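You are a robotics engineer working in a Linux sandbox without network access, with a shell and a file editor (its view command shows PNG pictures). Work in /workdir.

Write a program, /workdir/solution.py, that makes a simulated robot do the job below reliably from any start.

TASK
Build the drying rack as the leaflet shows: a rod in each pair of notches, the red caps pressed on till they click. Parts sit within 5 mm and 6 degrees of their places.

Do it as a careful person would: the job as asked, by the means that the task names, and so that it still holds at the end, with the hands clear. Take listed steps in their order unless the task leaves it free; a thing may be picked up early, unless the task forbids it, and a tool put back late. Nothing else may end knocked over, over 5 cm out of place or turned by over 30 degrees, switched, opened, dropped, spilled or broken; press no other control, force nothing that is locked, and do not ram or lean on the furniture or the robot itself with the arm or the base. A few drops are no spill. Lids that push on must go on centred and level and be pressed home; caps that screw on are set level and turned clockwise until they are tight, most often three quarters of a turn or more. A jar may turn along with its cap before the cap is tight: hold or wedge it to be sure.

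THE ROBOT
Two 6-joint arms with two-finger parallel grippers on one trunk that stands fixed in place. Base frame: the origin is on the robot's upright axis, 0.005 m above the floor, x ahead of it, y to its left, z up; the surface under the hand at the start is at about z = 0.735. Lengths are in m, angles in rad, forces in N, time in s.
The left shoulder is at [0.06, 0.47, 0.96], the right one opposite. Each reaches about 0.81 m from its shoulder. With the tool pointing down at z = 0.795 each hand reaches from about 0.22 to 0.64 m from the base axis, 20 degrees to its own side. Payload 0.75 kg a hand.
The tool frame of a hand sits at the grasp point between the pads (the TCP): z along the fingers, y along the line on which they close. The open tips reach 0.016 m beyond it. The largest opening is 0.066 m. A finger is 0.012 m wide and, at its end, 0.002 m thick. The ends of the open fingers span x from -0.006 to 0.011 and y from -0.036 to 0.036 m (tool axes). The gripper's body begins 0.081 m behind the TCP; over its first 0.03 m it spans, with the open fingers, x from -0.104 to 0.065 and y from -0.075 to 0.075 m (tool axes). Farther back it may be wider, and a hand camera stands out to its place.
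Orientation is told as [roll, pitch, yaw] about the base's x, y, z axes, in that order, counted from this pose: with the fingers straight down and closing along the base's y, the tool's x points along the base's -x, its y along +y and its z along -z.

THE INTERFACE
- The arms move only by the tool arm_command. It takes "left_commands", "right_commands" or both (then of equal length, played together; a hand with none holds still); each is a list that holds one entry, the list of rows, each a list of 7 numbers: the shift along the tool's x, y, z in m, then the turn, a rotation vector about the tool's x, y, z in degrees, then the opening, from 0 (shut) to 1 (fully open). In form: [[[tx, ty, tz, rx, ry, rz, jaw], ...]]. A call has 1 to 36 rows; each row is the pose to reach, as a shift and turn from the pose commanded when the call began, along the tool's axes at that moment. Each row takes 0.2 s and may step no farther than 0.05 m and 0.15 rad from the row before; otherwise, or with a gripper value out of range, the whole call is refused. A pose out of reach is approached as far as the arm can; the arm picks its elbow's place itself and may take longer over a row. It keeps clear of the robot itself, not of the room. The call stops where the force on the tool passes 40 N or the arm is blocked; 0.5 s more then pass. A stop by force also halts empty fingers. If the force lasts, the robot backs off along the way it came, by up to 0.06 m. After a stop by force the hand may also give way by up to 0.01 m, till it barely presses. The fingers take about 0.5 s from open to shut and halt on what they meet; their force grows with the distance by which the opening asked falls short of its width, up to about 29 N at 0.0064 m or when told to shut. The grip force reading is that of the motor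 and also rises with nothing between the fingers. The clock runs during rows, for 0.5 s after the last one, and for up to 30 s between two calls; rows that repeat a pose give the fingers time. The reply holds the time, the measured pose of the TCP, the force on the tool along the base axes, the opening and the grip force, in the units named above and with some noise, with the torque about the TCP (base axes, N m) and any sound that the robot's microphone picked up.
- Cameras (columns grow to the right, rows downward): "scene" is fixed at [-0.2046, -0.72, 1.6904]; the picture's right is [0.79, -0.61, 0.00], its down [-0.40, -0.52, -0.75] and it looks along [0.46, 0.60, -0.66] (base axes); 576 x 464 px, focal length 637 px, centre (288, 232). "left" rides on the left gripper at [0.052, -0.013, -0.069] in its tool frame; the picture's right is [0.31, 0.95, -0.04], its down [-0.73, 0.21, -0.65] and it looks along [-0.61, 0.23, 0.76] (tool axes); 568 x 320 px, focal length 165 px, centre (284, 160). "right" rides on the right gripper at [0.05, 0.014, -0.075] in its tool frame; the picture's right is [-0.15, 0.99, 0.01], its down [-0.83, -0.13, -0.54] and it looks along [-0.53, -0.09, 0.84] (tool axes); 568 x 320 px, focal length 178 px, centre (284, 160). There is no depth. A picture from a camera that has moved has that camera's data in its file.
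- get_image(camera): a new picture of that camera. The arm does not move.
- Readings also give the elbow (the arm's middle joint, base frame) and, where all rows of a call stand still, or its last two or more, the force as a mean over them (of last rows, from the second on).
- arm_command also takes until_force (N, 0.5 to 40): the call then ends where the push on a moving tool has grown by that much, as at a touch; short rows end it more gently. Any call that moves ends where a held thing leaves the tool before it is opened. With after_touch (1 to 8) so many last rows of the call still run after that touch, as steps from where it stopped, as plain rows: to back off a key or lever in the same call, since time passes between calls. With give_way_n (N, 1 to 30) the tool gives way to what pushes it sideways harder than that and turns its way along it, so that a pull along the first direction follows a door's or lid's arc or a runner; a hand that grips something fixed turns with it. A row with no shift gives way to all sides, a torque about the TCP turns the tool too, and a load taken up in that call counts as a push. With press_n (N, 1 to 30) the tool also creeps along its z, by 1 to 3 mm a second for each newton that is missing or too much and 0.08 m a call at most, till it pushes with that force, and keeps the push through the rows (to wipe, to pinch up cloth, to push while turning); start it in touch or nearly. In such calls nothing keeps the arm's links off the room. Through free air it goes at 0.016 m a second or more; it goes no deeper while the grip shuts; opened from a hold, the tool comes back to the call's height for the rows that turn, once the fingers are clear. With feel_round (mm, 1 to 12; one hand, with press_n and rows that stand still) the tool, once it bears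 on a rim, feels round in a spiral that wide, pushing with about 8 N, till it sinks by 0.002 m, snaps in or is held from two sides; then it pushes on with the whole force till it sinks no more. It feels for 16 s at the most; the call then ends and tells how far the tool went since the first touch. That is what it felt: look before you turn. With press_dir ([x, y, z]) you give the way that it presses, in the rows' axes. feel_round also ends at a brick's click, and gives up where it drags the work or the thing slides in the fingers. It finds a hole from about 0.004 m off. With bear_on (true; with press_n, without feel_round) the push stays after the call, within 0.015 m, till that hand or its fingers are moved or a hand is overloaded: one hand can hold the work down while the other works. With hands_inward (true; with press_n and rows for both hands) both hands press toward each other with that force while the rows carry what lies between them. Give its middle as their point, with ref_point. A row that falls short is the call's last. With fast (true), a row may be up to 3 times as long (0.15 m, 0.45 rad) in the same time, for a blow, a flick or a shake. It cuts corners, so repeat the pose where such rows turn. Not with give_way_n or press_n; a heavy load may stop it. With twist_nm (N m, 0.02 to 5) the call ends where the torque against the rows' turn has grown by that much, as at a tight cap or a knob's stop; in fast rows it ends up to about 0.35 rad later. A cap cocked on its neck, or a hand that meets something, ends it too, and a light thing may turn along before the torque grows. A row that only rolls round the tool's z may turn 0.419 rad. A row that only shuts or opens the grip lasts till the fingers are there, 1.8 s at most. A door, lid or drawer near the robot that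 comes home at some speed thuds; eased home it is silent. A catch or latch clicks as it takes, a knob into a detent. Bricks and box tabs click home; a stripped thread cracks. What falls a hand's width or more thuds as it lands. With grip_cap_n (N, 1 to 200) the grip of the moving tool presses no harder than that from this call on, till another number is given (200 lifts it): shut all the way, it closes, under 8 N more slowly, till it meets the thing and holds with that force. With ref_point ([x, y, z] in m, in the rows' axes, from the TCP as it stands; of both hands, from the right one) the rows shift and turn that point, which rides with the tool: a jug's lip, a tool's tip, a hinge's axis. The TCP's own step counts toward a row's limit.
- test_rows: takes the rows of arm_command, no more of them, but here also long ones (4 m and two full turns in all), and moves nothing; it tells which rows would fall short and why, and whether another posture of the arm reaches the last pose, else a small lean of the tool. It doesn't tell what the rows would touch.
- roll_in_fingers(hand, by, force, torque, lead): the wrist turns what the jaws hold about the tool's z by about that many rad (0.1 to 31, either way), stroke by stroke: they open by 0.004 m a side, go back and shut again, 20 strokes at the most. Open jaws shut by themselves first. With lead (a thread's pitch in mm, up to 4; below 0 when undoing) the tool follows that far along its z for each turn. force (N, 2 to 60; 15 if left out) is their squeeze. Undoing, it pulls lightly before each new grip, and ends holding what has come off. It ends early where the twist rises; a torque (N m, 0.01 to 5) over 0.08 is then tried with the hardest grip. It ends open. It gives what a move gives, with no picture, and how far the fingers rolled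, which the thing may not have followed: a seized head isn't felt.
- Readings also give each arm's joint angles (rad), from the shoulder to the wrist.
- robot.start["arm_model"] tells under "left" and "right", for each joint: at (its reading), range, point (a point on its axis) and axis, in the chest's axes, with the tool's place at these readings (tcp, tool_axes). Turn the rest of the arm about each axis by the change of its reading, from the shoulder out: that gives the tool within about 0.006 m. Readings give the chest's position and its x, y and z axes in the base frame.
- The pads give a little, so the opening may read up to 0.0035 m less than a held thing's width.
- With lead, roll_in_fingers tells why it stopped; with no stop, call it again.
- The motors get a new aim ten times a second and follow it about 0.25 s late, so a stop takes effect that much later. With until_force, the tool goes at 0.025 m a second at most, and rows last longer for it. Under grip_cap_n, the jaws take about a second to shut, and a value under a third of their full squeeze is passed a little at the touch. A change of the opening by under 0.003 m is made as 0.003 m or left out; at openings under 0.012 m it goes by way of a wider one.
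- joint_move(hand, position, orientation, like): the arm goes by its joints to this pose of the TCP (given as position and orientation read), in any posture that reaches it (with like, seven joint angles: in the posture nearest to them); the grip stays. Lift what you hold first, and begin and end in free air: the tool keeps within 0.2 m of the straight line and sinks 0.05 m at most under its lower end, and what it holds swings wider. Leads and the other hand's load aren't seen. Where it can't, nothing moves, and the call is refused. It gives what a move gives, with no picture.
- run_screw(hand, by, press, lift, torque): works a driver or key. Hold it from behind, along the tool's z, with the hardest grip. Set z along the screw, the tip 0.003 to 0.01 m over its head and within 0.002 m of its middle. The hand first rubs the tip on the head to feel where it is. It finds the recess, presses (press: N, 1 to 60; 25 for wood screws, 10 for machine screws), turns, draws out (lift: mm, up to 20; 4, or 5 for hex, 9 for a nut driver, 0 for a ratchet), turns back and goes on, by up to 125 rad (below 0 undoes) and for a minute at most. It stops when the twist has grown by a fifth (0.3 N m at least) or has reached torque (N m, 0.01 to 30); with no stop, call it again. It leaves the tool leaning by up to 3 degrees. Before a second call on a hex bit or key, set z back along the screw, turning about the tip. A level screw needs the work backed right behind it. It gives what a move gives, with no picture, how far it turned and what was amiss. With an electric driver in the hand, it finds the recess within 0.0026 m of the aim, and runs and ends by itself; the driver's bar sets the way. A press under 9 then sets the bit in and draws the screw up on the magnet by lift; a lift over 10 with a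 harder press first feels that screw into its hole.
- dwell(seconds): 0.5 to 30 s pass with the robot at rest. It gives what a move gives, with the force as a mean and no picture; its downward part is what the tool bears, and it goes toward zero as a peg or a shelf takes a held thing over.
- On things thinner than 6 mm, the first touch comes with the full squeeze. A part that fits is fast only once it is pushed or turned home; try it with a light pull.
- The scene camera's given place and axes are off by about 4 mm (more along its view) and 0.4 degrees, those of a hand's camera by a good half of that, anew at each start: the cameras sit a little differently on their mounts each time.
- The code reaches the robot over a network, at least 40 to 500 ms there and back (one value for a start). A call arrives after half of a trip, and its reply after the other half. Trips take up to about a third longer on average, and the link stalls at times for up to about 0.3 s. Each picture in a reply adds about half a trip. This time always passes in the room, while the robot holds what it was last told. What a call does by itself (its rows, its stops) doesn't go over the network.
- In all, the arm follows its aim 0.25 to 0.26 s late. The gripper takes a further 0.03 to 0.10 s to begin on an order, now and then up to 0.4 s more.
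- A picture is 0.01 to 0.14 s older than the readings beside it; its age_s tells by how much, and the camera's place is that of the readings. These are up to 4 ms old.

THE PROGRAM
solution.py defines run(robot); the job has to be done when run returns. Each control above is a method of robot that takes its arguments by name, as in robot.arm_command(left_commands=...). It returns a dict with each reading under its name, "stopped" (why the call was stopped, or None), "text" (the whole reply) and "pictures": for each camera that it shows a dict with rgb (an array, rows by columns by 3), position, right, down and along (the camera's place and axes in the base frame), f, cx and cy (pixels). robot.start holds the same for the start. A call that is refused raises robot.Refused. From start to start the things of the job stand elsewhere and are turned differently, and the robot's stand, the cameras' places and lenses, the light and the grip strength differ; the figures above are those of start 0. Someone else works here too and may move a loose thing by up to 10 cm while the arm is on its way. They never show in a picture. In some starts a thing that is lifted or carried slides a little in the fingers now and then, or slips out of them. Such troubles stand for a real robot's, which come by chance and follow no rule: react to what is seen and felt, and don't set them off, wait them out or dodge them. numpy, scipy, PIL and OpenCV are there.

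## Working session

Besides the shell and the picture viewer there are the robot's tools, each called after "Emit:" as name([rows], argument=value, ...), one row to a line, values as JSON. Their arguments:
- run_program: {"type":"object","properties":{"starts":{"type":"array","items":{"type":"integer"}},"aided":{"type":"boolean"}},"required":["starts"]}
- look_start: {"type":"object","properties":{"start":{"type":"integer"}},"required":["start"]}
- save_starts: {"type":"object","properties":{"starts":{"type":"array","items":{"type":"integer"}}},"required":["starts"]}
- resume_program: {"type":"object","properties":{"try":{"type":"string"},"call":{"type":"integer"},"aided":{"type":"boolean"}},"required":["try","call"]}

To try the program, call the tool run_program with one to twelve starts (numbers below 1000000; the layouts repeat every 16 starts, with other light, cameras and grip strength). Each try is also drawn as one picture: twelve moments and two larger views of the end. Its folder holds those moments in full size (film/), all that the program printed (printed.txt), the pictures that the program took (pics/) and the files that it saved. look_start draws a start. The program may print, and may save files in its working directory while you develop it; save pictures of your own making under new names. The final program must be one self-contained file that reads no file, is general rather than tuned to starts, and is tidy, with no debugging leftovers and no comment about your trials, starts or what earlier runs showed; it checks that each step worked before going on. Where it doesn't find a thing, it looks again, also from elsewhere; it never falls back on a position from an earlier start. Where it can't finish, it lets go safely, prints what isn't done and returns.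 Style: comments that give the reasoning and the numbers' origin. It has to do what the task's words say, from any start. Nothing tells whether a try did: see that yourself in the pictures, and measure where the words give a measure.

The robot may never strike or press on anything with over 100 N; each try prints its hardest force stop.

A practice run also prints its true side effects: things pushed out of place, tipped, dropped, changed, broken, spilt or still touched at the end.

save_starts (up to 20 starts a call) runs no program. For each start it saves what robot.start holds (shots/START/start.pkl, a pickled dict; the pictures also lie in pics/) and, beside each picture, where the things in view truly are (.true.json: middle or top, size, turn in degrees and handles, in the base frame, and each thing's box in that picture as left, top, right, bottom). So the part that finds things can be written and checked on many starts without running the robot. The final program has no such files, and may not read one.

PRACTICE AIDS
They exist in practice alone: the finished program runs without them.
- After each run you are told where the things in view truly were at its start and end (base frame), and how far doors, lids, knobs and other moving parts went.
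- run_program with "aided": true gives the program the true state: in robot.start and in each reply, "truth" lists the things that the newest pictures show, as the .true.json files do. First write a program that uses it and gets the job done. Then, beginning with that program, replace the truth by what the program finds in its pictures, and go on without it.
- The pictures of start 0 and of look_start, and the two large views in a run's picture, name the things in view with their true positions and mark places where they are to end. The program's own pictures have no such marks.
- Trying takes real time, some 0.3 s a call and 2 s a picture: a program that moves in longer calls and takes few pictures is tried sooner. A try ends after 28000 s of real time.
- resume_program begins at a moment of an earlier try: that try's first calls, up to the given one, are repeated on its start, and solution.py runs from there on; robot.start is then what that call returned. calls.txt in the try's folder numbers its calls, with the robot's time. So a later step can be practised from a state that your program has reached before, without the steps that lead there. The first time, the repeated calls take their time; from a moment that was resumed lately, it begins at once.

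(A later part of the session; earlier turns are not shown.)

```bash
cd /workdir && cat src/g_looking.py src/h_seats.py
```

```text
# ---------------------------------------------------------------- looking

class Eyes:
    """Takes the pictures, and brings the cameras to where they see well."""

    TRUSTED = 0.45  # a fit with less support is taken to have missed

    def __init__(self, robot, belief, arms):
        self.robot, self.belief, self.arms = robot, belief, arms
        self.last = {camera: View(camera, robot.get_image(camera=camera)["pictures"][camera])
                     for camera in (*HANDS, "scene")}
        belief.mount["scene"] = self.last["scene"].given
        for hand in HANDS:
            belief.mount[hand] = inv(arms.read_pose(hand)) @ self.last[hand].given
            belief.limbs[hand] = limbs(belief.mount[hand][:3, 3])

    def snap(self, camera):
        view = self.last[camera] = View(camera, self.robot.get_image(camera=camera)["pictures"][camera])
        self.recall(view)
        return view

    def recall(self, view):
        """A hand camera's place tells where its arm read to be."""
        if view.camera in HANDS:
            self.belief.read(view.camera, inverse(view.camera, view.given @ inv(self.belief.mount[view.camera])))

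    def study(self, view, things):
        """Fits the things one by one, so that each narrows the search for the next. Gives those in sight."""
        belief, fits = self.belief, {}
        for thing in things:
            fit = Fitter(belief, view, thing).run()
            if not fit or fit.length < 20:
                continue
            if fit.support < 0.6 and fit.share > 0.35:
                P = belief.P.copy()
                belief.unsettle(thing, 3)
                moved = Fitter(belief, view, thing).run()
                if moved and moved.share > 0.35 and moved.support > max(0.58, fit.support + 0.15):
                    fit = moved
                else:
                    belief.P = P
            fits[thing] = fit
            if fit.support > self.TRUSTED:
                belief.learn(*fit.update)
        return fits

    def look(self, camera, things):
        """The support that a new picture gives to each of the things that should be in it."""
        if not any(Fitter(self.belief, self.last[camera], thing).choose_visible() for thing in things):
            return {}
        return {thing: fit.support for thing, fit in self.study(self.snap(camera), things).items()}

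    def vantage(self, hand, points, things, near=0.14, bonus=None):
        """Takes the free hand to where its camera sees most of the points. False if there is no such place."""
        belief, n = self.belief, 6000
        mount = belief.mount[hand]
        sight = unit(np.c_[DICE.normal(size=(n, 2)), -0.25 - abs(DICE.normal(size=n))])
        distance = near + 0.3 * DICE.random(n) ** 2
        eyes = points.mean(0) - sight * distance[:, None]
        # In the tool's axes the clear part of the picture lies ahead of and between the fingertips.
        clear = np.c_[DICE.uniform(-0.6, -0.05, n), DICE.uniform(-0.3, 0.3, n), np.ones(n)]
        R = axes_along(sight, DICE.normal(size=(n, 3))) @ axes_along(clear, EX).swapaxes(1, 2)
        tools = pose(eyes - R @ mount[:3, 3], R)
        q = inverse(hand, tools)
        keep = in_range(q) & in_workspace(tools) & (tools[:, 2, 3] > belief.table + 0.07)
        tools, q, eyes, sight, distance = (a[keep] for a in (tools, q, eyes, sight, distance))
        local = apply(inv(tools), points)
        fingers = np.array([placed(limb.solid, limb.frame([pose()] * 3, Arms.FULL_OPENING), 1, 2 * MM)
                            for limb in belief.limbs[hand] if limb.finger])
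        framed = (self.last[hand].shows(apply(inv(mount), local), 14)
                  & ~hidden(fingers, mount[:3, 3], local.reshape(-1, 3)).reshape(local.shape[:2]))
        ease = -1.5 * distance - 0.04 * abs(q - belief.posture(hand)).max(1) - 0.05 * strain(q)
        ease += bonus(q, sight) if bonus else 0
        room, rated = Room(belief, hand), []
        plate = belief.solids(thing for thing in belief.known() if thing is belief.base)[:1]
        order = np.argsort(-framed.mean(1) - ease)[:500]
        for i in order[room.gaps(q[order], Arms.FULL_OPENING) > 0.03][:30]:
            # Wooden parts show best against the base or, seen from the side, against the room.
            plain = hidden(plate, eyes[i], 8 * points - 7 * eyes[i]) | (unit(points - eyes[i])[:, 2] > -0.4)
            shown = framed[i] & ~hidden(belief.screens(hand, things, q[i]), eyes[i], points)
            share = np.mean(shown * (0.8 + 0.2 * plain))
            rated += [(share + ease[i], i)] if share > 0.2 else []
        for _, i in sorted(rated, reverse=True)[:3]:
            try:
                self.arms.travel(hand, tools[i])
                self.arms.grip(hand, Arms.FULL_OPENING)
                return True
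            except Setback:
                continue
        return False

    def stand_aside(self, hand):
        """Takes an arm back, out of the other one's way and out of the scene camera's view of the table."""
        belief = self.belief
        table = np.mgrid[0.22:0.72:12j, -0.58:0.58:24j, 0.76:0.76:1j].reshape(3, -1).T
        q = np.array([(pan, lift, bend, 0, np.pi - lift - bend, belief.posture(hand)[5].clip(-2.5, 2.5))
                      for pan in np.linspace(-1.5, 1.5, 13)
                      for lift, bend in ((-0.9, 2.5), (-0.4, 2.05), (0, 1.7), (0.5, 1.1))])
        tools = shifted(forward(hand, q)[2], belief[hand, "stand"])
        cost = [hidden(np.concatenate(belief.arm_solids(hand, 3 * MM, posture)), belief.mount["scene"][:3, 3],
                       table).mean() for posture in q] + 0.006 * norm(q - belief.posture(hand))
        cost += (Room(belief, hand).gaps(q) < 0.035) | (abs(abs(tools[:, 1, 3]) - 0.58) > 0.24)
        if norm(q[cost.argmin()] - belief.posture(hand)) > 0.1:
            self.arms.travel(hand, tools[cost.argmin()])

    def overview(self):
        for hand in sorted(HANDS, key=lambda hand: len(self.belief.on(hand)) + 1.5 * DICE.random()):
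            self.stand_aside(hand)
        return self.snap("scene")

    def close_view(self, points, things=(), slant=0.0):
        """A picture of some points from about above, by the nearer free hand. None if neither gets there."""
        wish = unit(slant * np.r_[unit(DICE.normal(size=2)), 0] - EZ)
        for hand in sorted(HANDS, key=lambda hand: norm(points.mean(0) - SHOULDER[hand])):
            if not self.belief.on(hand):
                self.stand_aside(OTHER[hand])
                if self.vantage(hand, points, things, 0.15, lambda q, sight: 0.7 * sight @ wish):
                    return self.snap(hand)
        return None

    def confirm(self, thing):
        """Whether any of up to three close pictures shows a thing about where it is believed to be."""
        self.belief.unsettle(thing)
        for _ in range(3):
            view = self.close_view(self.belief.landmarks(thing), [thing], 0.8)
            fit = view and self.study(view, dict.fromkeys([self.belief.base, thing])).get(thing)
            if fit and fit.support > 0.5 and (fit.weakest > 0.25 or thing.parent != "table"):
                return True
        return False

    def seek(self, kinds, patience):
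        """Finds missing parts by following the best hint that any picture gave, until so many in a row led nowhere.

        The scene camera only gives hints: from there a post is seven pixels wide. Where there are no good ones,
        the table is gone over patch by patch.
        """
        belief, view, in_vain = self.belief, self.last["scene"], -1
        patch = np.c_[0.09 * circle(8), np.zeros(8)] + np.r_[DICE.uniform(-0.05, 0.05, 2), belief.table + 0.03]
        hints = [(0.85, kind, patch + (x, y, 0))
                 for y in (0.1, -0.1, -0.3, -0.5, 0.3, 0.5) for x in (0.33, 0.55) for kind in kinds]
        visited = np.zeros((0, 3))

        def promise(hint):
            worth, kind, points = hint
            core = np.r_[points.mean(0), 0.003][None]
            taken = len(points) > len(patch) and any(apart(core, belief.balls(other)) < 0 for other in belief.known())
            return worth - 0.3 * np.sum(norm(visited - core[:, :3]) < 0.03) - 9 * (taken or not belief.missing(kind))

        while True:
            known = len(belief.known())
            for kind in kinds if view else ():
                fits = find(belief, view, kind, np.inf if view.camera == "scene" else 1.2 if "rail" in kind else 1.1)
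                hints += [(merit(fit), kind, belief.landmarks(Thing(kind), fit.pose)) for fit in fits]
            in_vain = in_vain + 1 if known == len(belief.known()) else 0
            if in_vain == patience or not any(belief.missing(kind) for kind in kinds):
                return
            points = max(hints, key=promise)[2]
            visited = np.r_[visited, [points.mean(0)]]
            view = self.close_view(points, slant=0.3)
            if view:
                self.study(view, [thing for thing in belief.known() if norm(belief.middle(thing) - visited[-1]) < 0.25])

    def find_base(self):
        belief = self.belief
        belief.base.parent = None
        find(belief, self.overview(), "base", 1)
        for y in (0, 0.25, -0.25):
            if not belief.base.parent and (view := self.close_view(np.c_[0.15 * circle(8) + (0.48, y), [0.9] * 8])):
                find(belief, view, "base", 1)
        if not belief.base.parent:
            raise Setback("the base isn't to be seen")
        if not len(belief.leaflet):
            # The leaflet stands behind the base, roughly square to it, and leans back; this slab is in front of it.
            B = belief.where(belief.base)
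            facing = pose(B[:3, 3], rot(0.6 * wrap(heading(B[:3, 1]), np.pi) * EZ))
            slab = box((0, -0.22, 0.06), (0.1, 0.22, 0.4))
            belief.leaflet = placed(slab[None], facing @ pose(0.17 * EX, rot(35 * DEG * EY)))

    def calibrate(self):
        """Each camera looks at the base out of very different postures, which tells the arm's errors apart."""
        belief, base = self.belief, self.belief.base
        belief.x, belief.P = np.zeros(len(belief.x)), np.diag(belief.prior ** 2)
        self.find_base()
        views = [self.last["scene"]]
        points = apply(belief.where(base), base.shape.edges[::40, :3])
        for hand in HANDS:
            postures = [belief.posture(hand)]

            def novelty(q, _):
                return 0.4 * norm((q[:, None] - postures) * (1, 1, 1, 1, 1.5, 0.6)).min(1).clip(0, 1.5)

            for _ in range(6):
                if self.vantage(hand, points, [base], 0.2, novelty):
                    postures.append(belief.posture(hand))
                    views.append(self.snap(hand))
                    self.study(views[-1], [base])
            self.stand_aside(hand)
        views.append(self.snap("scene"))
        first, last = (Fitter(belief, view, base).run() for view in (views[0], views[-1]))
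        if first and last and abs(first.support - last.support) > 0.15:
            raise Setback("the base was moved meanwhile")
        # The first fits were reckoned about poses that were degrees off, so all are gone through once more.
        now, agreed = dict(belief.reading), []
        belief.P = np.diag(belief.prior ** 2)
        belief.unsettle(base, 4)
        for view in views:
            self.recall(view)
            agreed += [view.camera for fit in self.study(view, [base]).values() if fit.support > self.TRUSTED]
        for hand in HANDS:
            belief.read(hand, now[hand])
        if min(agreed.count(hand) for hand in HANDS) < 4:
            raise Setback("the pictures of the base don't agree")


# ---------------------------------------------------------------- where the parts go

class Seat:
    """The place of one part, told by the points at which it rests on the parts before it.

    mates: pairs of a seat and a point (mm) of its part. ledges: the heights (mm) above the end position at
    which the part can catch on its way down. leeway: how far (mm) to the side it may be and still go in.
    force: the push (N) that takes it home.
    """

    def __init__(self, kind, mates=(), ledges=(0,), leeway=3.5, force=2.5, upright=np.eye(3)):
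        self.kind, self.mates, self.force, self.upright = kind, mates, force, upright
        self.ledges, self.leeway = np.array(ledges) * MM, leeway * MM
        self.rest = 0.0055 if kind == "cap" and ledges[0] else 0  # a cap is only started on its pin, and pressed later
        self.part, self.setbacks = None, 0
        self.checks = 0  # how often the part was seen to be home

    @property
    def bearers(self):
        return [seat.part for seat, _ in self.mates]

    @property
    def hover(self):
        return self.ledges[0] + 0.03

    def points(self, belief, lift=0.0):
        """Where the part meets its bearers when it is so far above the end. Posts guide it along their own axes."""
        guided = min(lift, self.ledges[0])
        return np.array([apply(belief.where(seat.part), [np.array(point) * MM * belief.scale + guided * EZ])[0]
                         for seat, point in self.mates]) + (lift - guided) * EZ

    def pose(self, belief, lift=0.0, like=None):
        """The part's pose there. Of the orientations that are as good, the one nearest to like."""
        points = self.points(belief, lift)
        span = points[-1] - points[0]
        if like is not None and len(points) == 2:
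            span = span * np.sign(span @ like[:, 2 if self.kind == "rod" else 0] + 1e-9)
        R = self.upright if len(points) == 1 else axes_along(span, EZ) if self.kind == "rod" else axes_along(EZ, span)
        if like is not None and SHAPES[self.kind].is_round:
            R = swing(like[:, 2], R[:, 2]) @ like
        return pose(points.mean(0), R)

    def misfit(self, belief, part):
        """How high a part is at each bearer, how far to the side of its way at the most, and how much it is turned."""
        T = belief.where(part)
        lift = T[2, 3] - self.pose(belief)[2, 3]
        wanted, points = self.pose(belief, lift, T[:3, :3]), self.points(belief, lift)
        off = apply(T @ inv(wanted), points) - points
        return lift + off[:, 2], norm(off[:, :2]).max(), norm(gap(wanted, T)[3:])

    def holds_home(self, belief, part):
        """The task allows 5 mm and 6 degrees; the rest is left for what the pictures get wrong."""
        heights, aside, turn = self.misfit(belief, part)
        return -5 * MM < heights.min() and heights.max() < 3 * MM and aside < 3.6 * MM and turn < 5 * DEG


def rack(belief):
    """The seats, in the leaflet's steps. Within a step the far ones come first, so that nothing is reached over."""
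    base = Seat("base")
    base.part = belief.base
    ends = [[Seat("post", [(base, (x, y, SOCKET_FLOOR))], [SOCKET_TOP - SOCKET_FLOOR], 2, 9)
             for y in (-SOCKET_Y, SOCKET_Y)] for x in (-SOCKET_X, SOCKET_X)]
    posts = ends[0] + ends[1]
    teal = [Seat("teal rail", [(post, (0, 0, COLLAR)) for post in pair],
                 [POST_LENGTH - COLLAR, SHOULDER_HEIGHT - COLLAR], 2.4, 5) for pair in ends]
    yellow = [Seat("yellow rail", [(post, (0, 0, SHOULDER_HEIGHT)) for post in pair],
                   [POST_LENGTH - SHOULDER_HEIGHT], 2.4, 5) for pair in ends]
    caps = [Seat("cap", [(post, (0, 0, SHOULDER_HEIGHT + BAR))], [POST_LENGTH - SHOULDER_HEIGHT - BAR], 2.2, 9)
            for post in posts]
    lower, upper = ([Seat("rod", [(rail, (x, 0, BAR + 6)) for rail in rails], [TOOTH - BAR], 2.4, 3) for x in NOTCHES]
                    for rails in (teal, yellow))
    return [posts, teal, lower, yellow, caps, upper]
```

```bash
cd /workdir && cat src/i_plan.py
```

```text
# ---------------------------------------------------------------- choosing grips

PAD = np.array([1.5, 0, 9.5]) * MM  # where on the pads a part is held: the tips then reach 6.5 mm past its middle
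STANDOFF = 0.055                    # where a hand waits and looks, back along its fingers
TIPS = np.array([(x, y, 16) for x in (-4, 7) for y in (-1000, 1000)]) * MM  # y in half openings
# The gripper as a few balls (x, y, z, radius), to tell quickly whether two of them fit on one part.
GRIPPER = np.array([(1, 0, 6, 20), (0, 0, -20, 34), (0, 0, -55, 47), (0, 50, -94, 38), (0, -50, -94, 38),
                    (0, 0, -140, 58), (0, 0, -200, 60), (-80, 0, -115, 45), (48, 0, -77, 36)]) * MM


class Grips:
    """The ways to hold one kind of part, as poses of the tool in the part's frame, and the part's symmetries."""

    def __init__(self, belief, kind):
        shape = SHAPES[kind]
        across, down = rot(-90 * DEG * EY), rot(np.pi * EX)
        self.twins = pose(R=turns(EZ, np.arange(24) * np.pi / 12 if shape.is_round else [0, np.pi]))
        leans = range(-45, 46, 15)
        # Each spot: its place, how the tool stands to it, the leans, and by how many mm the grip may be shallower,
        # to keep the tips off the bare table or a tray's rim. Posts and rods are taken between their cradles.
        if kind == "post":
            spots = [((0, 0, s), across, range(-42, 43, 7), 3.2) for s in (61, 68, 112, 126)]
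        elif kind == "rod":
            spots = [((0, 0, s), across, leans, 3.2) for s in (0, 32, 64)]
            self.twins = np.r_[self.twins, self.twins @ pose(R=down)]
        elif kind == "cap":
            spots = [((0, 0, 10.5 + min(lean / 16, 3)), down, [lean], 5 - lean / 30) for lean in range(0, 90, 8)]
        else:  # from above, from the side and from below; the teeth are as high as the bar is wide
            spots = [((x, 0, 10.5), down, leans, 6.5 * (x < 70)) for x in (0, 36, 76)]
            spots += [((x, 0, 11), rot(90 * DEG * EX), leans, 0) for x in (-36, 0, 36)]
            spots += [((x, 0, 8), np.eye(3), (-30, 0, 30), 0) for x in (0, 76)]
        grips = []
        for spot, R, angles, shallower in spots:
            for lean, facing, rise in itertools.product(np.array(angles) * DEG, (0, np.pi), {0, shallower}):
                if not rise or kind == "cap" or abs(lean) < (1 if shape.is_round else 40) * DEG:
                    dip = 4 * abs(np.sin(lean)) * (rise > 6)  # a leaning fingertip reaches lower with its corner
                    place = (np.array(spot) * belief.scale - (rise + dip) * R[:, 2]) * MM
                    grips.append((pose(place, R @ rot(lean * EY) @ rot(facing * EZ)) @ pose(-PAD),
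                                  0.3 * np.sin(lean) ** 2 + bool(rise) * (1.5 if shape.is_round else 0.2)))
        self.width = shape.width * belief.scale
        self.opening = self.width + (0.013 if shape.is_round else 0.009)
        balls, edges = shape.balls * belief.scale, shape.edges[:, :3] * belief.scale
        grips = [(H, cost) for H, cost in grips if all(self.roomy(belief.limbs[hand], H, balls, edges) for hand in HANDS)]
        self.holds = np.array([H for H, _ in grips])
        lever = norm(apply(self.holds, [PAD])[:, 0] - balls[:, :3].mean(0))
        self.effort = np.array([cost for _, cost in grips]) + 5 * lever
        self.passing = np.array([self.shared(H).min(1) for H in self.holds])

    def roomy(self, arm, hold, balls, edges):
        """Whether only the pads touch a part that is held so."""
        links, edges = [hold] * 3, edges[abs(apply(inv(hold), edges)[:, 1]) > self.width / 2 + MM]
        for limb in (limb for limb in arm if limb.link == 2):
            body = placed(limb.solid[None], limb.frame(links, self.width - 0.008))
            gaps = outside(body, edges) - 0.002 if limb.finger else outside(body, balls[:, :3]) - balls[:, 3] - 0.007
            if np.any(gaps < 0):
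                return False
        return True

    def shared(self, hold):
        """The cost of taking a part over from that hold, by each hold and twin. Hands best come from opposite sides."""
        others = inv(hold) @ self.twins @ self.holds[:, None]
        balls = apply(others, GRIPPER[:, :3])
        gaps = (norm(balls[..., None, :] - GRIPPER[:, :3]) - GRIPPER[:, 3] - GRIPPER[:, 3:]).min((-1, -2))
        return np.where(gaps > 0.01, 2 + 0.4 * others[..., 2, 2] + np.exp(-gaps / 0.015), np.inf)


def way_out(belief, part):
    """Shifts that lift a part clear. One whose end lies under the robot's plate is first drawn out lengthwise."""
    balls = belief.balls(part)
    under = 0.215 - balls[:, 0].min()  # the plate reaches to 0.19 m
    along = unit((balls[balls[:, 0].argmax(), :3] - balls[balls[:, 0].argmin(), :3]) * (1, 1, 0) + 1e-4 * EX)
    if under < 0:
        return [0.025 * EZ, 0.06 * EZ]
    out = under * (along / along[0] if along[0] > 0.6 else EX)
    return [0.017 * EZ, out + 0.017 * EZ, out + 0.06 * EZ]


def rate(belief, grips, hand, part, T, shifts, holds=None):
    """The cost of each hold and twin on a part at T: the hand comes and goes along its fingers, or with the shifts."""
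    spare = 1.0 if holds is None else 0.5  # a hold that is already taken isn't given up for a hair's breadth
    tools = T @ grips.twins @ (grips.holds if holds is None else holds)[:, None]
    stations = [tools @ pose(-back * EZ) for back in (0, 0.02, STANDOFF)] + [shifted(tools, by) for by in shifts]
    q = inverse(hand, shifted(np.array(stations), -belief[hand, "stand"]))
    read = q - belief[hand, "zero"]
    balls = belief.balls(part, T)
    tips = apply(tools, TIPS * (1, grips.opening / 2 + 0.002, 1))[..., 2].min(-1)
    floor = min((balls[:, 2] - balls[:, 3]).min(), belief.table + TRAY_FLOOR)
    ok = in_range(read, spare).all(0) & (abs(q - q[0]).max((0, -1)) < 0.9) & (tips > floor + 1.5 * MM * spare)
    gaps, room = np.full(ok.shape, Room.FAR), Room(belief, hand, [part], other_arm=False)
    for postures in q:
        if ok.any():
            gaps[ok] = np.minimum(gaps[ok], room.gaps(postures[ok], grips.opening))
            ok &= gaps > (3 * spare - 2.5) * MM
    if ok.any() and part.kind == "cap":  # it is as wide as a rail, which would come along if it were pinched too
        ok[ok] = room.gaps(q[0][ok], grips.width - 1.5 * MM) > (6 * spare - 4) * MM
    # The trays aren't looked for. Tips below their rims are a risk, and all the more once they have met something.
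    low = np.square((belief.table + TRAY_RIM - tips) / 0.005).clip(0, 1) * (tips < belief.table + TRAY_RIM)
    costs = 0.4 * strain(read).max(0) + 1.5 * np.exp(-gaps.clip(0) / 0.004) + (0.7 + 3 * len(part.snags)) * low
    for snag in part.snags:
        costs += 1.5 * (norm(tools[..., :3, 3] - snag[:3, 3]) + 0.02 * norm(np.cross(tools[..., :3, 1], snag[:3, 1])) < 0.015)
    return np.where(ok, costs, np.inf)


def best(costs):
    return np.unravel_index(np.argmin(costs), costs.shape)


class Plan:
    """The cheapest way to bring a part to a seat: which hand holds it how, and where it changes hands.

    stops are places where it may be set down on the way, to be taken anew.
    """

    def __init__(self, belief, grips, part, seat, stops=()):
        self.belief, self.grips, self.part, self.seat = belief, grips, part, seat
        # After a setback chance has a say, so that the same thing isn't tried again and again.
        effort = grips.effort + min(1.5, 0.4 * seat.setbacks) * DICE.random(len(grips.holds))
        at = {place: {hand: self.placing(hand, place).min(1) for hand in HANDS} for place in (seat, *stops)}
        self.onward = {seat: 0}                                  # the cost still to come from each place
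        self.to_go = {hand: effort + np.inf for hand in HANDS}   # and from each hold
        for _ in range(4):
            self.to_go = {hand: effort + np.min([(grips.passing + self.to_go[OTHER[hand]]).min(1),
                                                 *(at[place][hand] + cost for place, cost in self.onward.items())], 0)
                          for hand in HANDS}
            for stop in stops:
                self.onward[stop] = 1 + min((at[stop][hand] + self.to_go[hand]).min() for hand in HANDS)

    def placing(self, hand, seat, holds=None):
        """A hold is the better, the nearer its camera is to where the part goes in, and if it sees that place."""
        belief = self.belief
        T = seat.pose(belief, seat.rest)
        lifts = np.linspace(0, seat.hover - seat.rest, int(seat.hover / 0.04) + 2)[1:, None] * EZ
        tools = T @ (self.grips.holds if holds is None else holds)
        rays = apply(inv(tools), seat.points(belief, -0.01)) - belief.mount[hand][:3, 3]
        # The picture is clear from its upper edge to the fingertips.
        blind = np.all((rays[..., 0] > 0.15 * rays[..., 2]) | (rays[..., 0] < -0.5 * rays[..., 2]), 1)
        sight = (0.012 * norm(rays).max(1) + 0.001 * blind * (len(seat.mates) == 1)) / seat.leeway
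        return rate(belief, self.grips, hand, self.part, T, lifts, holds) + sight[:, None]

    def picking(self):
        """Cost, hand and hold for taking the part up."""
        belief, grips, choices = self.belief, self.grips, []
        for hand in HANDS:
            costs = rate(belief, grips, hand, self.part, belief.where(self.part), way_out(belief, self.part))
            costs += self.to_go[hand][:, None] + min(0.6, 0.2 * self.seat.setbacks) * DICE.random(costs.shape)
            i, j = best(costs)
            choices.append((costs[i, j], hand, grips.twins[j] @ grips.holds[i]))
        return min(choices, key=lambda choice: choice[0])

    def setting(self):
        """Cost, place and the part's orientation for setting it down with the hold that it is in."""
        places = list(self.onward)
        costs = np.array([self.placing(self.part.parent, place, inv(self.part.local)[None])[0] + self.onward[place]
                          for place in places])
        i, j = best(costs)
        return costs[i, j], places[i], (places[i].pose(self.belief) @ self.grips.twins[j])[:3, :3]

    def pressing(self):
        """The hand and its pose on a cap that set the lowest edge of the shut fingertips on the top, steep if it can be."""
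        belief, grips, choices = self.belief, self.grips, []
        R = grips.holds[:, :3, :3]
        edge = TIPS.mean(0) - 5.5 * MM * (6 * R[:, 2, :1]).clip(-1, 1) * EX
        touches = pose(CAP_HEIGHT * MM * belief.scale * EZ, R) @ pose(-edge)
        for hand in HANDS:
            costs = rate(belief, grips, hand, self.part, self.seat.pose(belief), [self.seat.hover * EZ], touches)
            costs += 2 * R[:, 2, :1] ** 2 + 0.3 * self.seat.setbacks * DICE.random(costs.shape)
            i, j = best(costs)
            choices.append((costs[i, j], hand, grips.twins[j] @ touches[i]))
        cost, hand, touch = min(choices, key=lambda choice: choice[0])
        if cost == np.inf:
            raise Setback("no hand reaches the top of the cap")
        return hand, touch

    def passing(self):
        return self.grips.shared(inv(self.part.local)) + self.to_go[OTHER[self.part.parent]][:, None]

    def meeting(self):
        """Where the giving hand holds the part out, and the taking hand's hold: low, over the middle of the table."""
        belief, part, n = self.belief, self.part, 2500
        giver, taker = part.parent, OTHER[part.parent]
        costs = self.passing()
        i, j = np.unravel_index(np.argsort(costs, None)[:80], costs.shape)
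        holds = self.grips.twins[j] @ self.grips.holds[i]
        spots = DICE.uniform((0.3, -0.15, 0.08), (0.55, 0.15, 0.36), (n, 3)) + belief.table * EZ
        R = axes_along(unit(spots - SHOULDER[giver]) - 0.3 * EZ + 0.5 * DICE.normal(size=(n, 3)), DICE.normal(size=(n, 3)))
        offers = pose(spots - R @ belief.balls(part, part.local)[:, :3].mean(0), R)
        q = inverse(giver, shifted(offers, -belief[giver, "stand"]))
        keep = np.flatnonzero(in_range(q - belief[giver, "zero"]))[:700]
        keep = keep[Room(belief, giver, other_arm=False).gaps(q[keep]) > 0.035]
        tools = {giver: offers[keep, None], taker: offers[keep, None] @ part.local @ holds}
        total = costs[i, j] + (2 * norm(spots[keep] - belief.middle(belief.base))
                               + 0.06 * abs(q[keep] - belief.posture(giver)).max(1))[:, None]
        for hand in HANDS:
            read = inverse(hand, np.array([tools[hand], tools[hand] @ pose(-STANDOFF * EZ)])) - belief[hand, "zero"]
            smooth = in_range(read).all(0) & (abs(read[0] - read[1]).max(-1) < 0.6)
            total = total + np.where(smooth, 0.5 * strain(read).max(0), np.inf)
        room = Room(belief, taker, [part], other_arm=False)
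        fixed = room.balls
        for a, b in zip(*np.unravel_index(np.argsort(total, None)[:300], total.shape)):
            way = inverse(taker, np.array([tools[taker][a, b] @ pose(-back * EZ) for back in (0, STANDOFF)]))
            room.balls = fixed
            if total[a, b] < np.inf and room.gaps(way, Arms.FULL_OPENING).min() > 0.03:
                room.balls = belief.arm_balls(giver, q[keep[a]])
                if room.gaps(way, self.grips.opening).min() > 0.012:
                    return offers[keep[a]], holds[b]
        raise Setback("no room to pass the %s from hand to hand" % part.kind)
```

```bash
cd /workdir && cat src/j_hands.py src/k_job.py
```

```text
# ---------------------------------------------------------------- handling

class Hands:
    """Takes parts up, passes them over and sets them in, with a look before and after each move that matters."""

    NEAR = 0.023  # back from the grip by this much, the fingertips are just clear of a part

    def __init__(self, belief, arms, eyes):
        self.belief, self.arms, self.eyes = belief, arms, eyes

    def holds(self, hand):
        return self.belief.opening[hand] > 0.004

    def check_hold(self, hand, part):
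        if not self.holds(hand):
            raise Setback("the %s has left the %s hand" % (part.kind, hand))

    def back_off(self, hand, opening):
        """Opens just enough, and leaves along the fingers."""
        self.arms.ease(hand)
        self.arms.grip(hand, opening)
        self.belief.loosen(hand)
        T = self.belief.where(hand)
        for back in (self.NEAR, STANDOFF):
            self.arms.step(hand, T @ pose(-back * EZ), 0)

    def take(self, hand, part, grips, hold):
        """Closes a hand on a part that lies somewhere or is held out by the other hand."""
        belief, arms = self.belief, self.arms

        def tool(back):
            return belief.where(part) @ hold @ pose(-back * EZ)

        wide = Room(belief, hand).gaps(inverse(hand, tool(STANDOFF)), Arms.FULL_OPENING)[0] > 0.012
        arms.grip(hand, Arms.FULL_OPENING if wide else grips.opening)
        arms.travel(hand, tool(STANDOFF))
        belief.unsettle(part)
        for _ in range(2):
            if self.eyes.look(hand, [part]).get(part, 0) < Eyes.TRUSTED:
                raise Setback("the %s isn't where it was seen" % part.kind, part)
            arms.grip(hand, grips.opening)
            arms.settle(hand, tool(self.NEAR), 1.3 * MM, [PAD], 4)
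        try:
            arms.settle(hand, tool(0), MM, [PAD], 3)
            if arms.off(hand, tool(0), [PAD]) > 3 * MM:
                raise Setback("the fingers don't get round the %s" % part.kind)
            arms.grip(hand, 0)
            # The pads give, so that the opening reads from 0.5 to 3.5 mm less than the part is wide.
            if not -4 * MM < belief.opening[hand] - grips.width < 0.5 * MM:
                raise Setback("the fingers haven't closed on the %s alone" % part.kind, part)
        except Setback:
            part.snags.append(tool(0))
            arms.trim[hand] *= 0.3  # what was learnt against an obstacle is wrong
            self.back_off(hand, grips.opening)
            raise
        part.snags.clear()
        # Closing has centred the part and squared it between the pads.
        slip = gap(pose(PAD), inv(belief.where(hand)) @ tool(0) @ pose(PAD)) * (1, 0, 1, 0, 1, 0)
        T = belief.where(hand) @ advanced(pose(PAD), slip) @ pose(-PAD) @ inv(hold)
        belief.put(part, hand, T, spread((1.5, 0.8, 1.5), (0.6, 1.2, 0.6)), belief.where(hand))

    def pick(self, hand, part, grips, hold):
        self.eyes.stand_aside(OTHER[hand])
        self.take(hand, part, grips, hold)
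        T = self.belief.where(hand)
        for by in way_out(self.belief, part):
            self.arms.step(hand, shifted(T, by))
        self.check_hold(hand, part)

    def pass_over(self, part, grips, offer, hold):
        giver = part.parent
        self.eyes.stand_aside(OTHER[giver])
        self.arms.travel(giver, offer)
        self.check_hold(giver, part)
        self.belief.unsettle(part)
        for camera in ("scene", giver):
            self.eyes.look(camera, [part])
        self.take(OTHER[giver], part, grips, hold)
        self.back_off(giver, grips.opening + 0.008)

    def measure(self, part, seat, accuracy, cameras):
        """Looks, from more sides if need be, until it is known to within accuracy how a part stands to its seat."""
        belief, support = self.belief, {part: 0}
        mouths = np.c_[seat.points(belief), np.zeros(len(seat.mates))]
        around = [thing for thing in belief.on(belief.base) if apart(mouths, belief.balls(thing)) < 0.015]
        things = [thing for thing in dict.fromkeys([belief.base, *around, *seat.bearers]) if thing is not part] + [part]
        for views_left in (3, 2, 1, 0):
            for camera in cameras:
                for thing, value in self.eyes.look(camera, things).items():
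                    support[thing] = max(value, support.get(thing, 0))
            lift = np.clip(seat.misfit(belief, part)[0].mean(), 0, seat.hover)
            doubts = [(*np.linalg.eigh(belief.uncertainty(part, bearer, point)), point)
                      for bearer, point in zip(seat.bearers, seat.points(belief, min(lift, seat.ledges[0])))]
            variances, axes, worst = max(doubts, key=lambda doubt: doubt[0][2])
            # A bearer may be covered by now, or half in shadow, but it mustn't be plainly absent.
            unseen = [part] * int(support[part] < Eyes.TRUSTED) + [b for b in seat.bearers if support.get(b, 1) < 0.33]
            if not views_left or not unseen and variances[2] < (accuracy * (1.6 - 0.2 * views_left)) ** 2:
                break
            hand = min((hand for hand in HANDS if not belief.on(hand)), key=lambda hand: norm(worst - SHOULDER[hand]))
            spots = np.r_[seat.points(belief, seat.ledges[0] if part.kind == "post" else min(lift, seat.ledges[0])),
                          [worst] * (len(doubts) - 1) or np.zeros((0, 3))]
            points = np.r_[(spots + np.linspace(-0.01, 0.03, 5)[:, None, None] * EZ).reshape(-1, 3),
                           belief.landmarks(part)[::3]]
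            found = self.eyes.vantage(hand, points, things, 0.11, lambda q, sight: -0.3 * abs(sight @ axes[:, 2]))
            cameras = [hand] if found else []
        if unseen:
            raise Setback("the %s isn't where it should be" % unseen[0].kind, unseen[0])

    def sink(self, hand, part, seat, tool):
        """Lowers a part in short steps until it goes no farther: gently on a ledge or at home, firmly in between."""
        belief, push = self.belief, 0.0
        height = seat.misfit(belief, part)[0].mean()
        for _ in range(45):
            most = seat.force if 2 * MM < height < seat.ledges[-1] - 3 * MM else min(seat.force, 3)
            stride = np.clip(abs(height - np.r_[seat.ledges, 0]).min() - 2 * MM, 3 * MM, 14 * MM)
            self.arms.step(hand, tool(height - stride), min(push, most))
            self.check_hold(hand, part)
            height, before = seat.misfit(belief, part)[0].mean(), height
            if height < (seat.rest or -5 * MM):
                break
            if before - height > 1.5 * MM:
                push *= 0.6 if height > 0.012 else 1
            elif push >= most:
                break
            else:
                push = 1.7 * push + 1.5

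    def fit(self, part, grips, seat, like):
        """Carries a held part to its seat, lines it up by the pictures, pushes it home and lets go."""
        belief, arms, hand = self.belief, self.arms, part.parent
        miss = np.zeros(3)

        def tool(lift):
            return shifted(seat.pose(belief, lift, like), miss) @ inv(part.local)

        def line_up(lift):
            mouths = apply(inv(tool(lift)), seat.points(belief, lift))
            arms.settle(hand, tool(lift), 0.4 * seat.leeway, mouths)

        self.eyes.stand_aside(OTHER[hand])
        arms.travel(hand, tool(seat.hover))
        belief.bound_for[hand] = inverse(hand, np.array([tool(seat.hover / 2), tool(0), tool(0) @ pose(-STANDOFF * EZ)]))
        for thing in {part, belief.base, *seat.bearers}:
            belief.unsettle(thing)
        self.measure(part, seat, 0.35 * seat.leeway, ("scene", hand))
        lift = seat.ledges[0] + 0.005
        for attempt in range(6):
            line_up(lift)
            belief.unsettle(part, 0.3)
            self.measure(part, seat, 0.3 * seat.leeway, HANDS)
            line_up(lift)
            self.sink(hand, part, seat, tool)
            arms.ease(hand)
            for thing in {part, belief.base, *seat.bearers}:
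                belief.unsettle(thing, 0.4)
            self.measure(part, seat, 1.5 * MM, HANDS)
            heights, aside, _ = seat.misfit(belief, part)
            if heights.max() < seat.rest + 2.5 * MM and aside < 3 * MM:
                break
            # What the pictures get wrong they get wrong again, so each new try is aimed a little differently.
            miss = np.r_[DICE.normal(size=2), 0] * 0.3 * MM * attempt
            lift = min([ledge for ledge in seat.ledges if ledge > heights.max() - 0.006], default=seat.ledges[0]) + 0.005
            arms.step(hand, shifted(belief.where(hand), (lift - heights.min()) * EZ), 0)
        else:
            raise Setback("the %s doesn't go in" % part.kind)
        T = belief.where(part)
        self.back_off(hand, grips.opening)
        # Let go of, it settles; which way round it lies makes no difference from here on.
        slide = (T[:3, 3] - seat.pose(belief)[:3, 3]) * (0.5, 0.5, 0)
        belief.put(part, belief.base, shifted(seat.pose(belief, 0.3 * seat.rest), slide), spread(0.8, 0.3))
        seat.part, belief.bound_for[hand] = part, []

    def press(self, part, seat, hand, touch):
        """Presses a cap with the shut fingertips, harder and harder until it clicks. The pads would slip on it."""
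        belief, arms = self.belief, self.arms

        def tool(height):
            return pose(np.r_[belief.middle(part)[:2], height]) @ touch

        def level():
            return belief.where(hand)[2, 3] - touch[2, 3]

        self.eyes.stand_aside(OTHER[hand])
        arms.travel(hand, tool(seat.pose(belief, seat.hover)[2, 3]))
        for _ in range(2):
            if self.eyes.look(hand, [belief.base, part]).get(part, 1) < 0.33:
                raise Setback("the cap isn't on its post", part)
            arms.grip(hand, 0)
            arms.settle(hand, tool(belief.where(part)[2, 3] + 0.006), 1.5 * MM, [TIPS.mean(0)], 3)
        clicks = arms.clicks
        for push in (0, 1, 2, 4, 8, 13, 18, 22, 25, 27, 29):  # the task tells of 5 to 25 N; the arm stops at 40
            arms.step(hand, tool(level() - 2.5 * MM), push)
            if arms.clicks > clicks or norm(arms.reply[hand + "_wrist_force"]) > 35 \
                    or level() < seat.pose(belief)[2, 3] - 0.005:
                break
        arms.ease(hand)
        arms.step(hand, tool(level() + 0.035), 0)
        arms.grip(hand, Arms.FULL_OPENING)
        belief.doubt(part, spread((0.5, 0.5, 1.5), 0.5))


# ---------------------------------------------------------------- the job

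class Job:
    def __init__(self, robot):
        self.belief = Belief()
        self.arms = Arms(robot, self.belief)
        self.eyes = Eyes(robot, self.belief, self.arms)
        self.hands = Hands(self.belief, self.arms, self.eyes)
        self.steps = rack(self.belief)
        self.seats = [seat for step in self.steps for seat in step]
        self.grips = {}

    def survey(self):
        belief = self.belief
        self.eyes.calibrate()
        self.eyes.seek(LOOSE, 4)
        self.grips = {kind: Grips(belief, kind) for kind in LOOSE}

    def next_seat(self):
        """Each step is gone through twice: a hand may have brushed a neighbour, and later it can't be mended."""
        for step in self.steps:
            seat = min(step, key=lambda seat: (seat.checks, seat.part is None, -seat.pose(self.belief)[0, 3]))
            if seat.checks < 2:
                return seat
        return None

    def choose(self, seat):
        """A loose part for the seat: the one in hand, else the nearest, and after setbacks the others in turn."""
        belief = self.belief
        loose = [part for part in belief.known() if part.kind == seat.kind and all(s.part is not part for s in self.seats)]
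        if not loose:
            self.eyes.overview()
            self.eyes.seek([seat.kind], 16)
            raise Setback("a %s had to be searched for" % seat.kind)
        loose.sort(key=lambda part: min(norm(belief.middle(part) - shoulder) for shoulder in SHOULDER.values()))
        return next((part for part in loose if part.parent != "table"), loose[seat.setbacks // 2 % len(loose)])

    def bring(self, part, seat):
        # A cap is too small for two hands, and lies too low to be taken from the side, as a far post asks.
        # So it may stop over on the teeth of the upper rails.
        stops = [Seat("cap", [(rail, (x, 0, TOOTH))]) for x in np.convolve(NOTCHES, (0.5, 0.5), "valid")
                 for rail in self.seats if part.kind == "cap" and rail.kind == "yellow rail"]
        grips = self.grips[part.kind]
        plan = Plan(self.belief, grips, part, seat, stops)
        for _ in range(10):
            if part.parent not in HANDS:
                cost, hand, hold = plan.picking()
                if cost == np.inf:
                    break
                self.hands.pick(hand, part, grips, hold)
            cost, place, like = plan.setting()
            if plan.passing().min() < cost:
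                self.hands.pass_over(part, grips, *plan.meeting())
            elif cost < np.inf:
                self.hands.fit(part, grips, place, like)
            if seat.part:
                return
        raise Setback("no way to bring the %s to its place" % part.kind)

    def is_home(self, seat):
        """Whether the pictures show a part in its seat. One that seems not to be is given a second look."""
        for cameras in ((*HANDS, "scene"), ()):
            self.hands.measure(seat.part, seat, 1.2 * MM, cameras)
            if seat.holds_home(self.belief, seat.part):
                return True
            self.belief.unsettle(seat.part, 2)
        return False

    def fill(self, seat):
        if not seat.part:
            self.bring(self.choose(seat), seat)
        elif seat.checks:
            self.belief.unsettle(seat.part, 0.7)
        caps_on = sum(other.checks > 0 for other in self.seats if other.rest and other is not seat)
        if seat.rest and self.arms.clicks <= caps_on:
            self.hands.press(seat.part, seat, *Plan(self.belief, self.grips["cap"], seat.part, seat).pressing())
        if not self.is_home(seat):
            seat.part, seat.checks = None, 0
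            raise Setback("the %s isn't home" % seat.kind)
        if seat.rest and self.arms.clicks <= caps_on:
            raise Setback("the cap didn't click")
        seat.checks += 1

    def forget(self, thing):
        thing.parent = None
        for seat in self.seats:
            if seat.part is thing or seat.part and None in seat.bearers:
                seat.part, seat.checks = None, 0

    def get_clear(self, hand):
        """After a setback: gives up a part that is gone, and moves off whatever the hand is close to."""
        belief, arms = self.belief, self.arms
        belief.bound_for[hand] = []
        for part in belief.on(hand):
            if not self.hands.holds(hand):
                self.forget(part)
        if hand in arms.astray:
            arms.anchor(hand)
        if not belief.on(hand) and not arms.jaws[hand]:
            arms.grip(hand, max(0.03, belief.opening[hand] + 0.01))
        room = Room(belief, hand)
        for _ in range(7):
            T = belief.where(hand)
            ways = np.array([shifted(T, 0.02 * EZ)] + [T @ pose(-0.02 * EZ)] * (not belief.on(hand)))
            q = inverse(hand, shifted(ways, -belief[hand, "stand"]))
            if room.gaps(belief.posture(hand))[0] > 0.012 or not in_range(q, 0).any():
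                break
            arms.step(hand, ways[(room.gaps(q) + in_range(q, 0)).argmax()], 0)

    def take_stock(self, suspects):
        """Checks everything in the scene camera, looks closely at what is in doubt, and searches for what is gone."""
        belief, eyes = self.belief, self.eyes
        for hand in HANDS:
            self.get_clear(hand)
        view = eyes.overview()
        belief.unsettle(belief.base, 3)
        if any(fit.support < eyes.TRUSTED for fit in eyes.study(view, [belief.base]).values()):
            eyes.find_base()
        fits = eyes.study(eyes.last["scene"], belief.known()[1:])
        for thing in {*suspects, *(thing for thing, fit in fits.items() if fit.share > 0.5 and fit.support < 0.35)}:
            if thing.is_known and thing.parent not in HANDS and not eyes.confirm(thing):
                self.forget(thing)
        eyes.seek(LOOSE, 3)

    def work(self):
        """Fills seat after seat. Gives the reason why it had to give up, or None."""
        setback = None
        for _ in range(60):
            seat = self.seats[0]
            try:
                if not self.grips:
                    self.survey()
                elif setback:
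                    self.take_stock(setback.args[1:])
                while seat := self.next_seat():
                    self.fill(seat)
                self.eyes.overview()
                return None
            except (Setback, self.arms.robot.Refused) as error:
                setback = error
                print("Trying again:", error.args[0])
                seat.setbacks += 1
                if seat.setbacks > 12:
                    break
        return setback.args[0]
```

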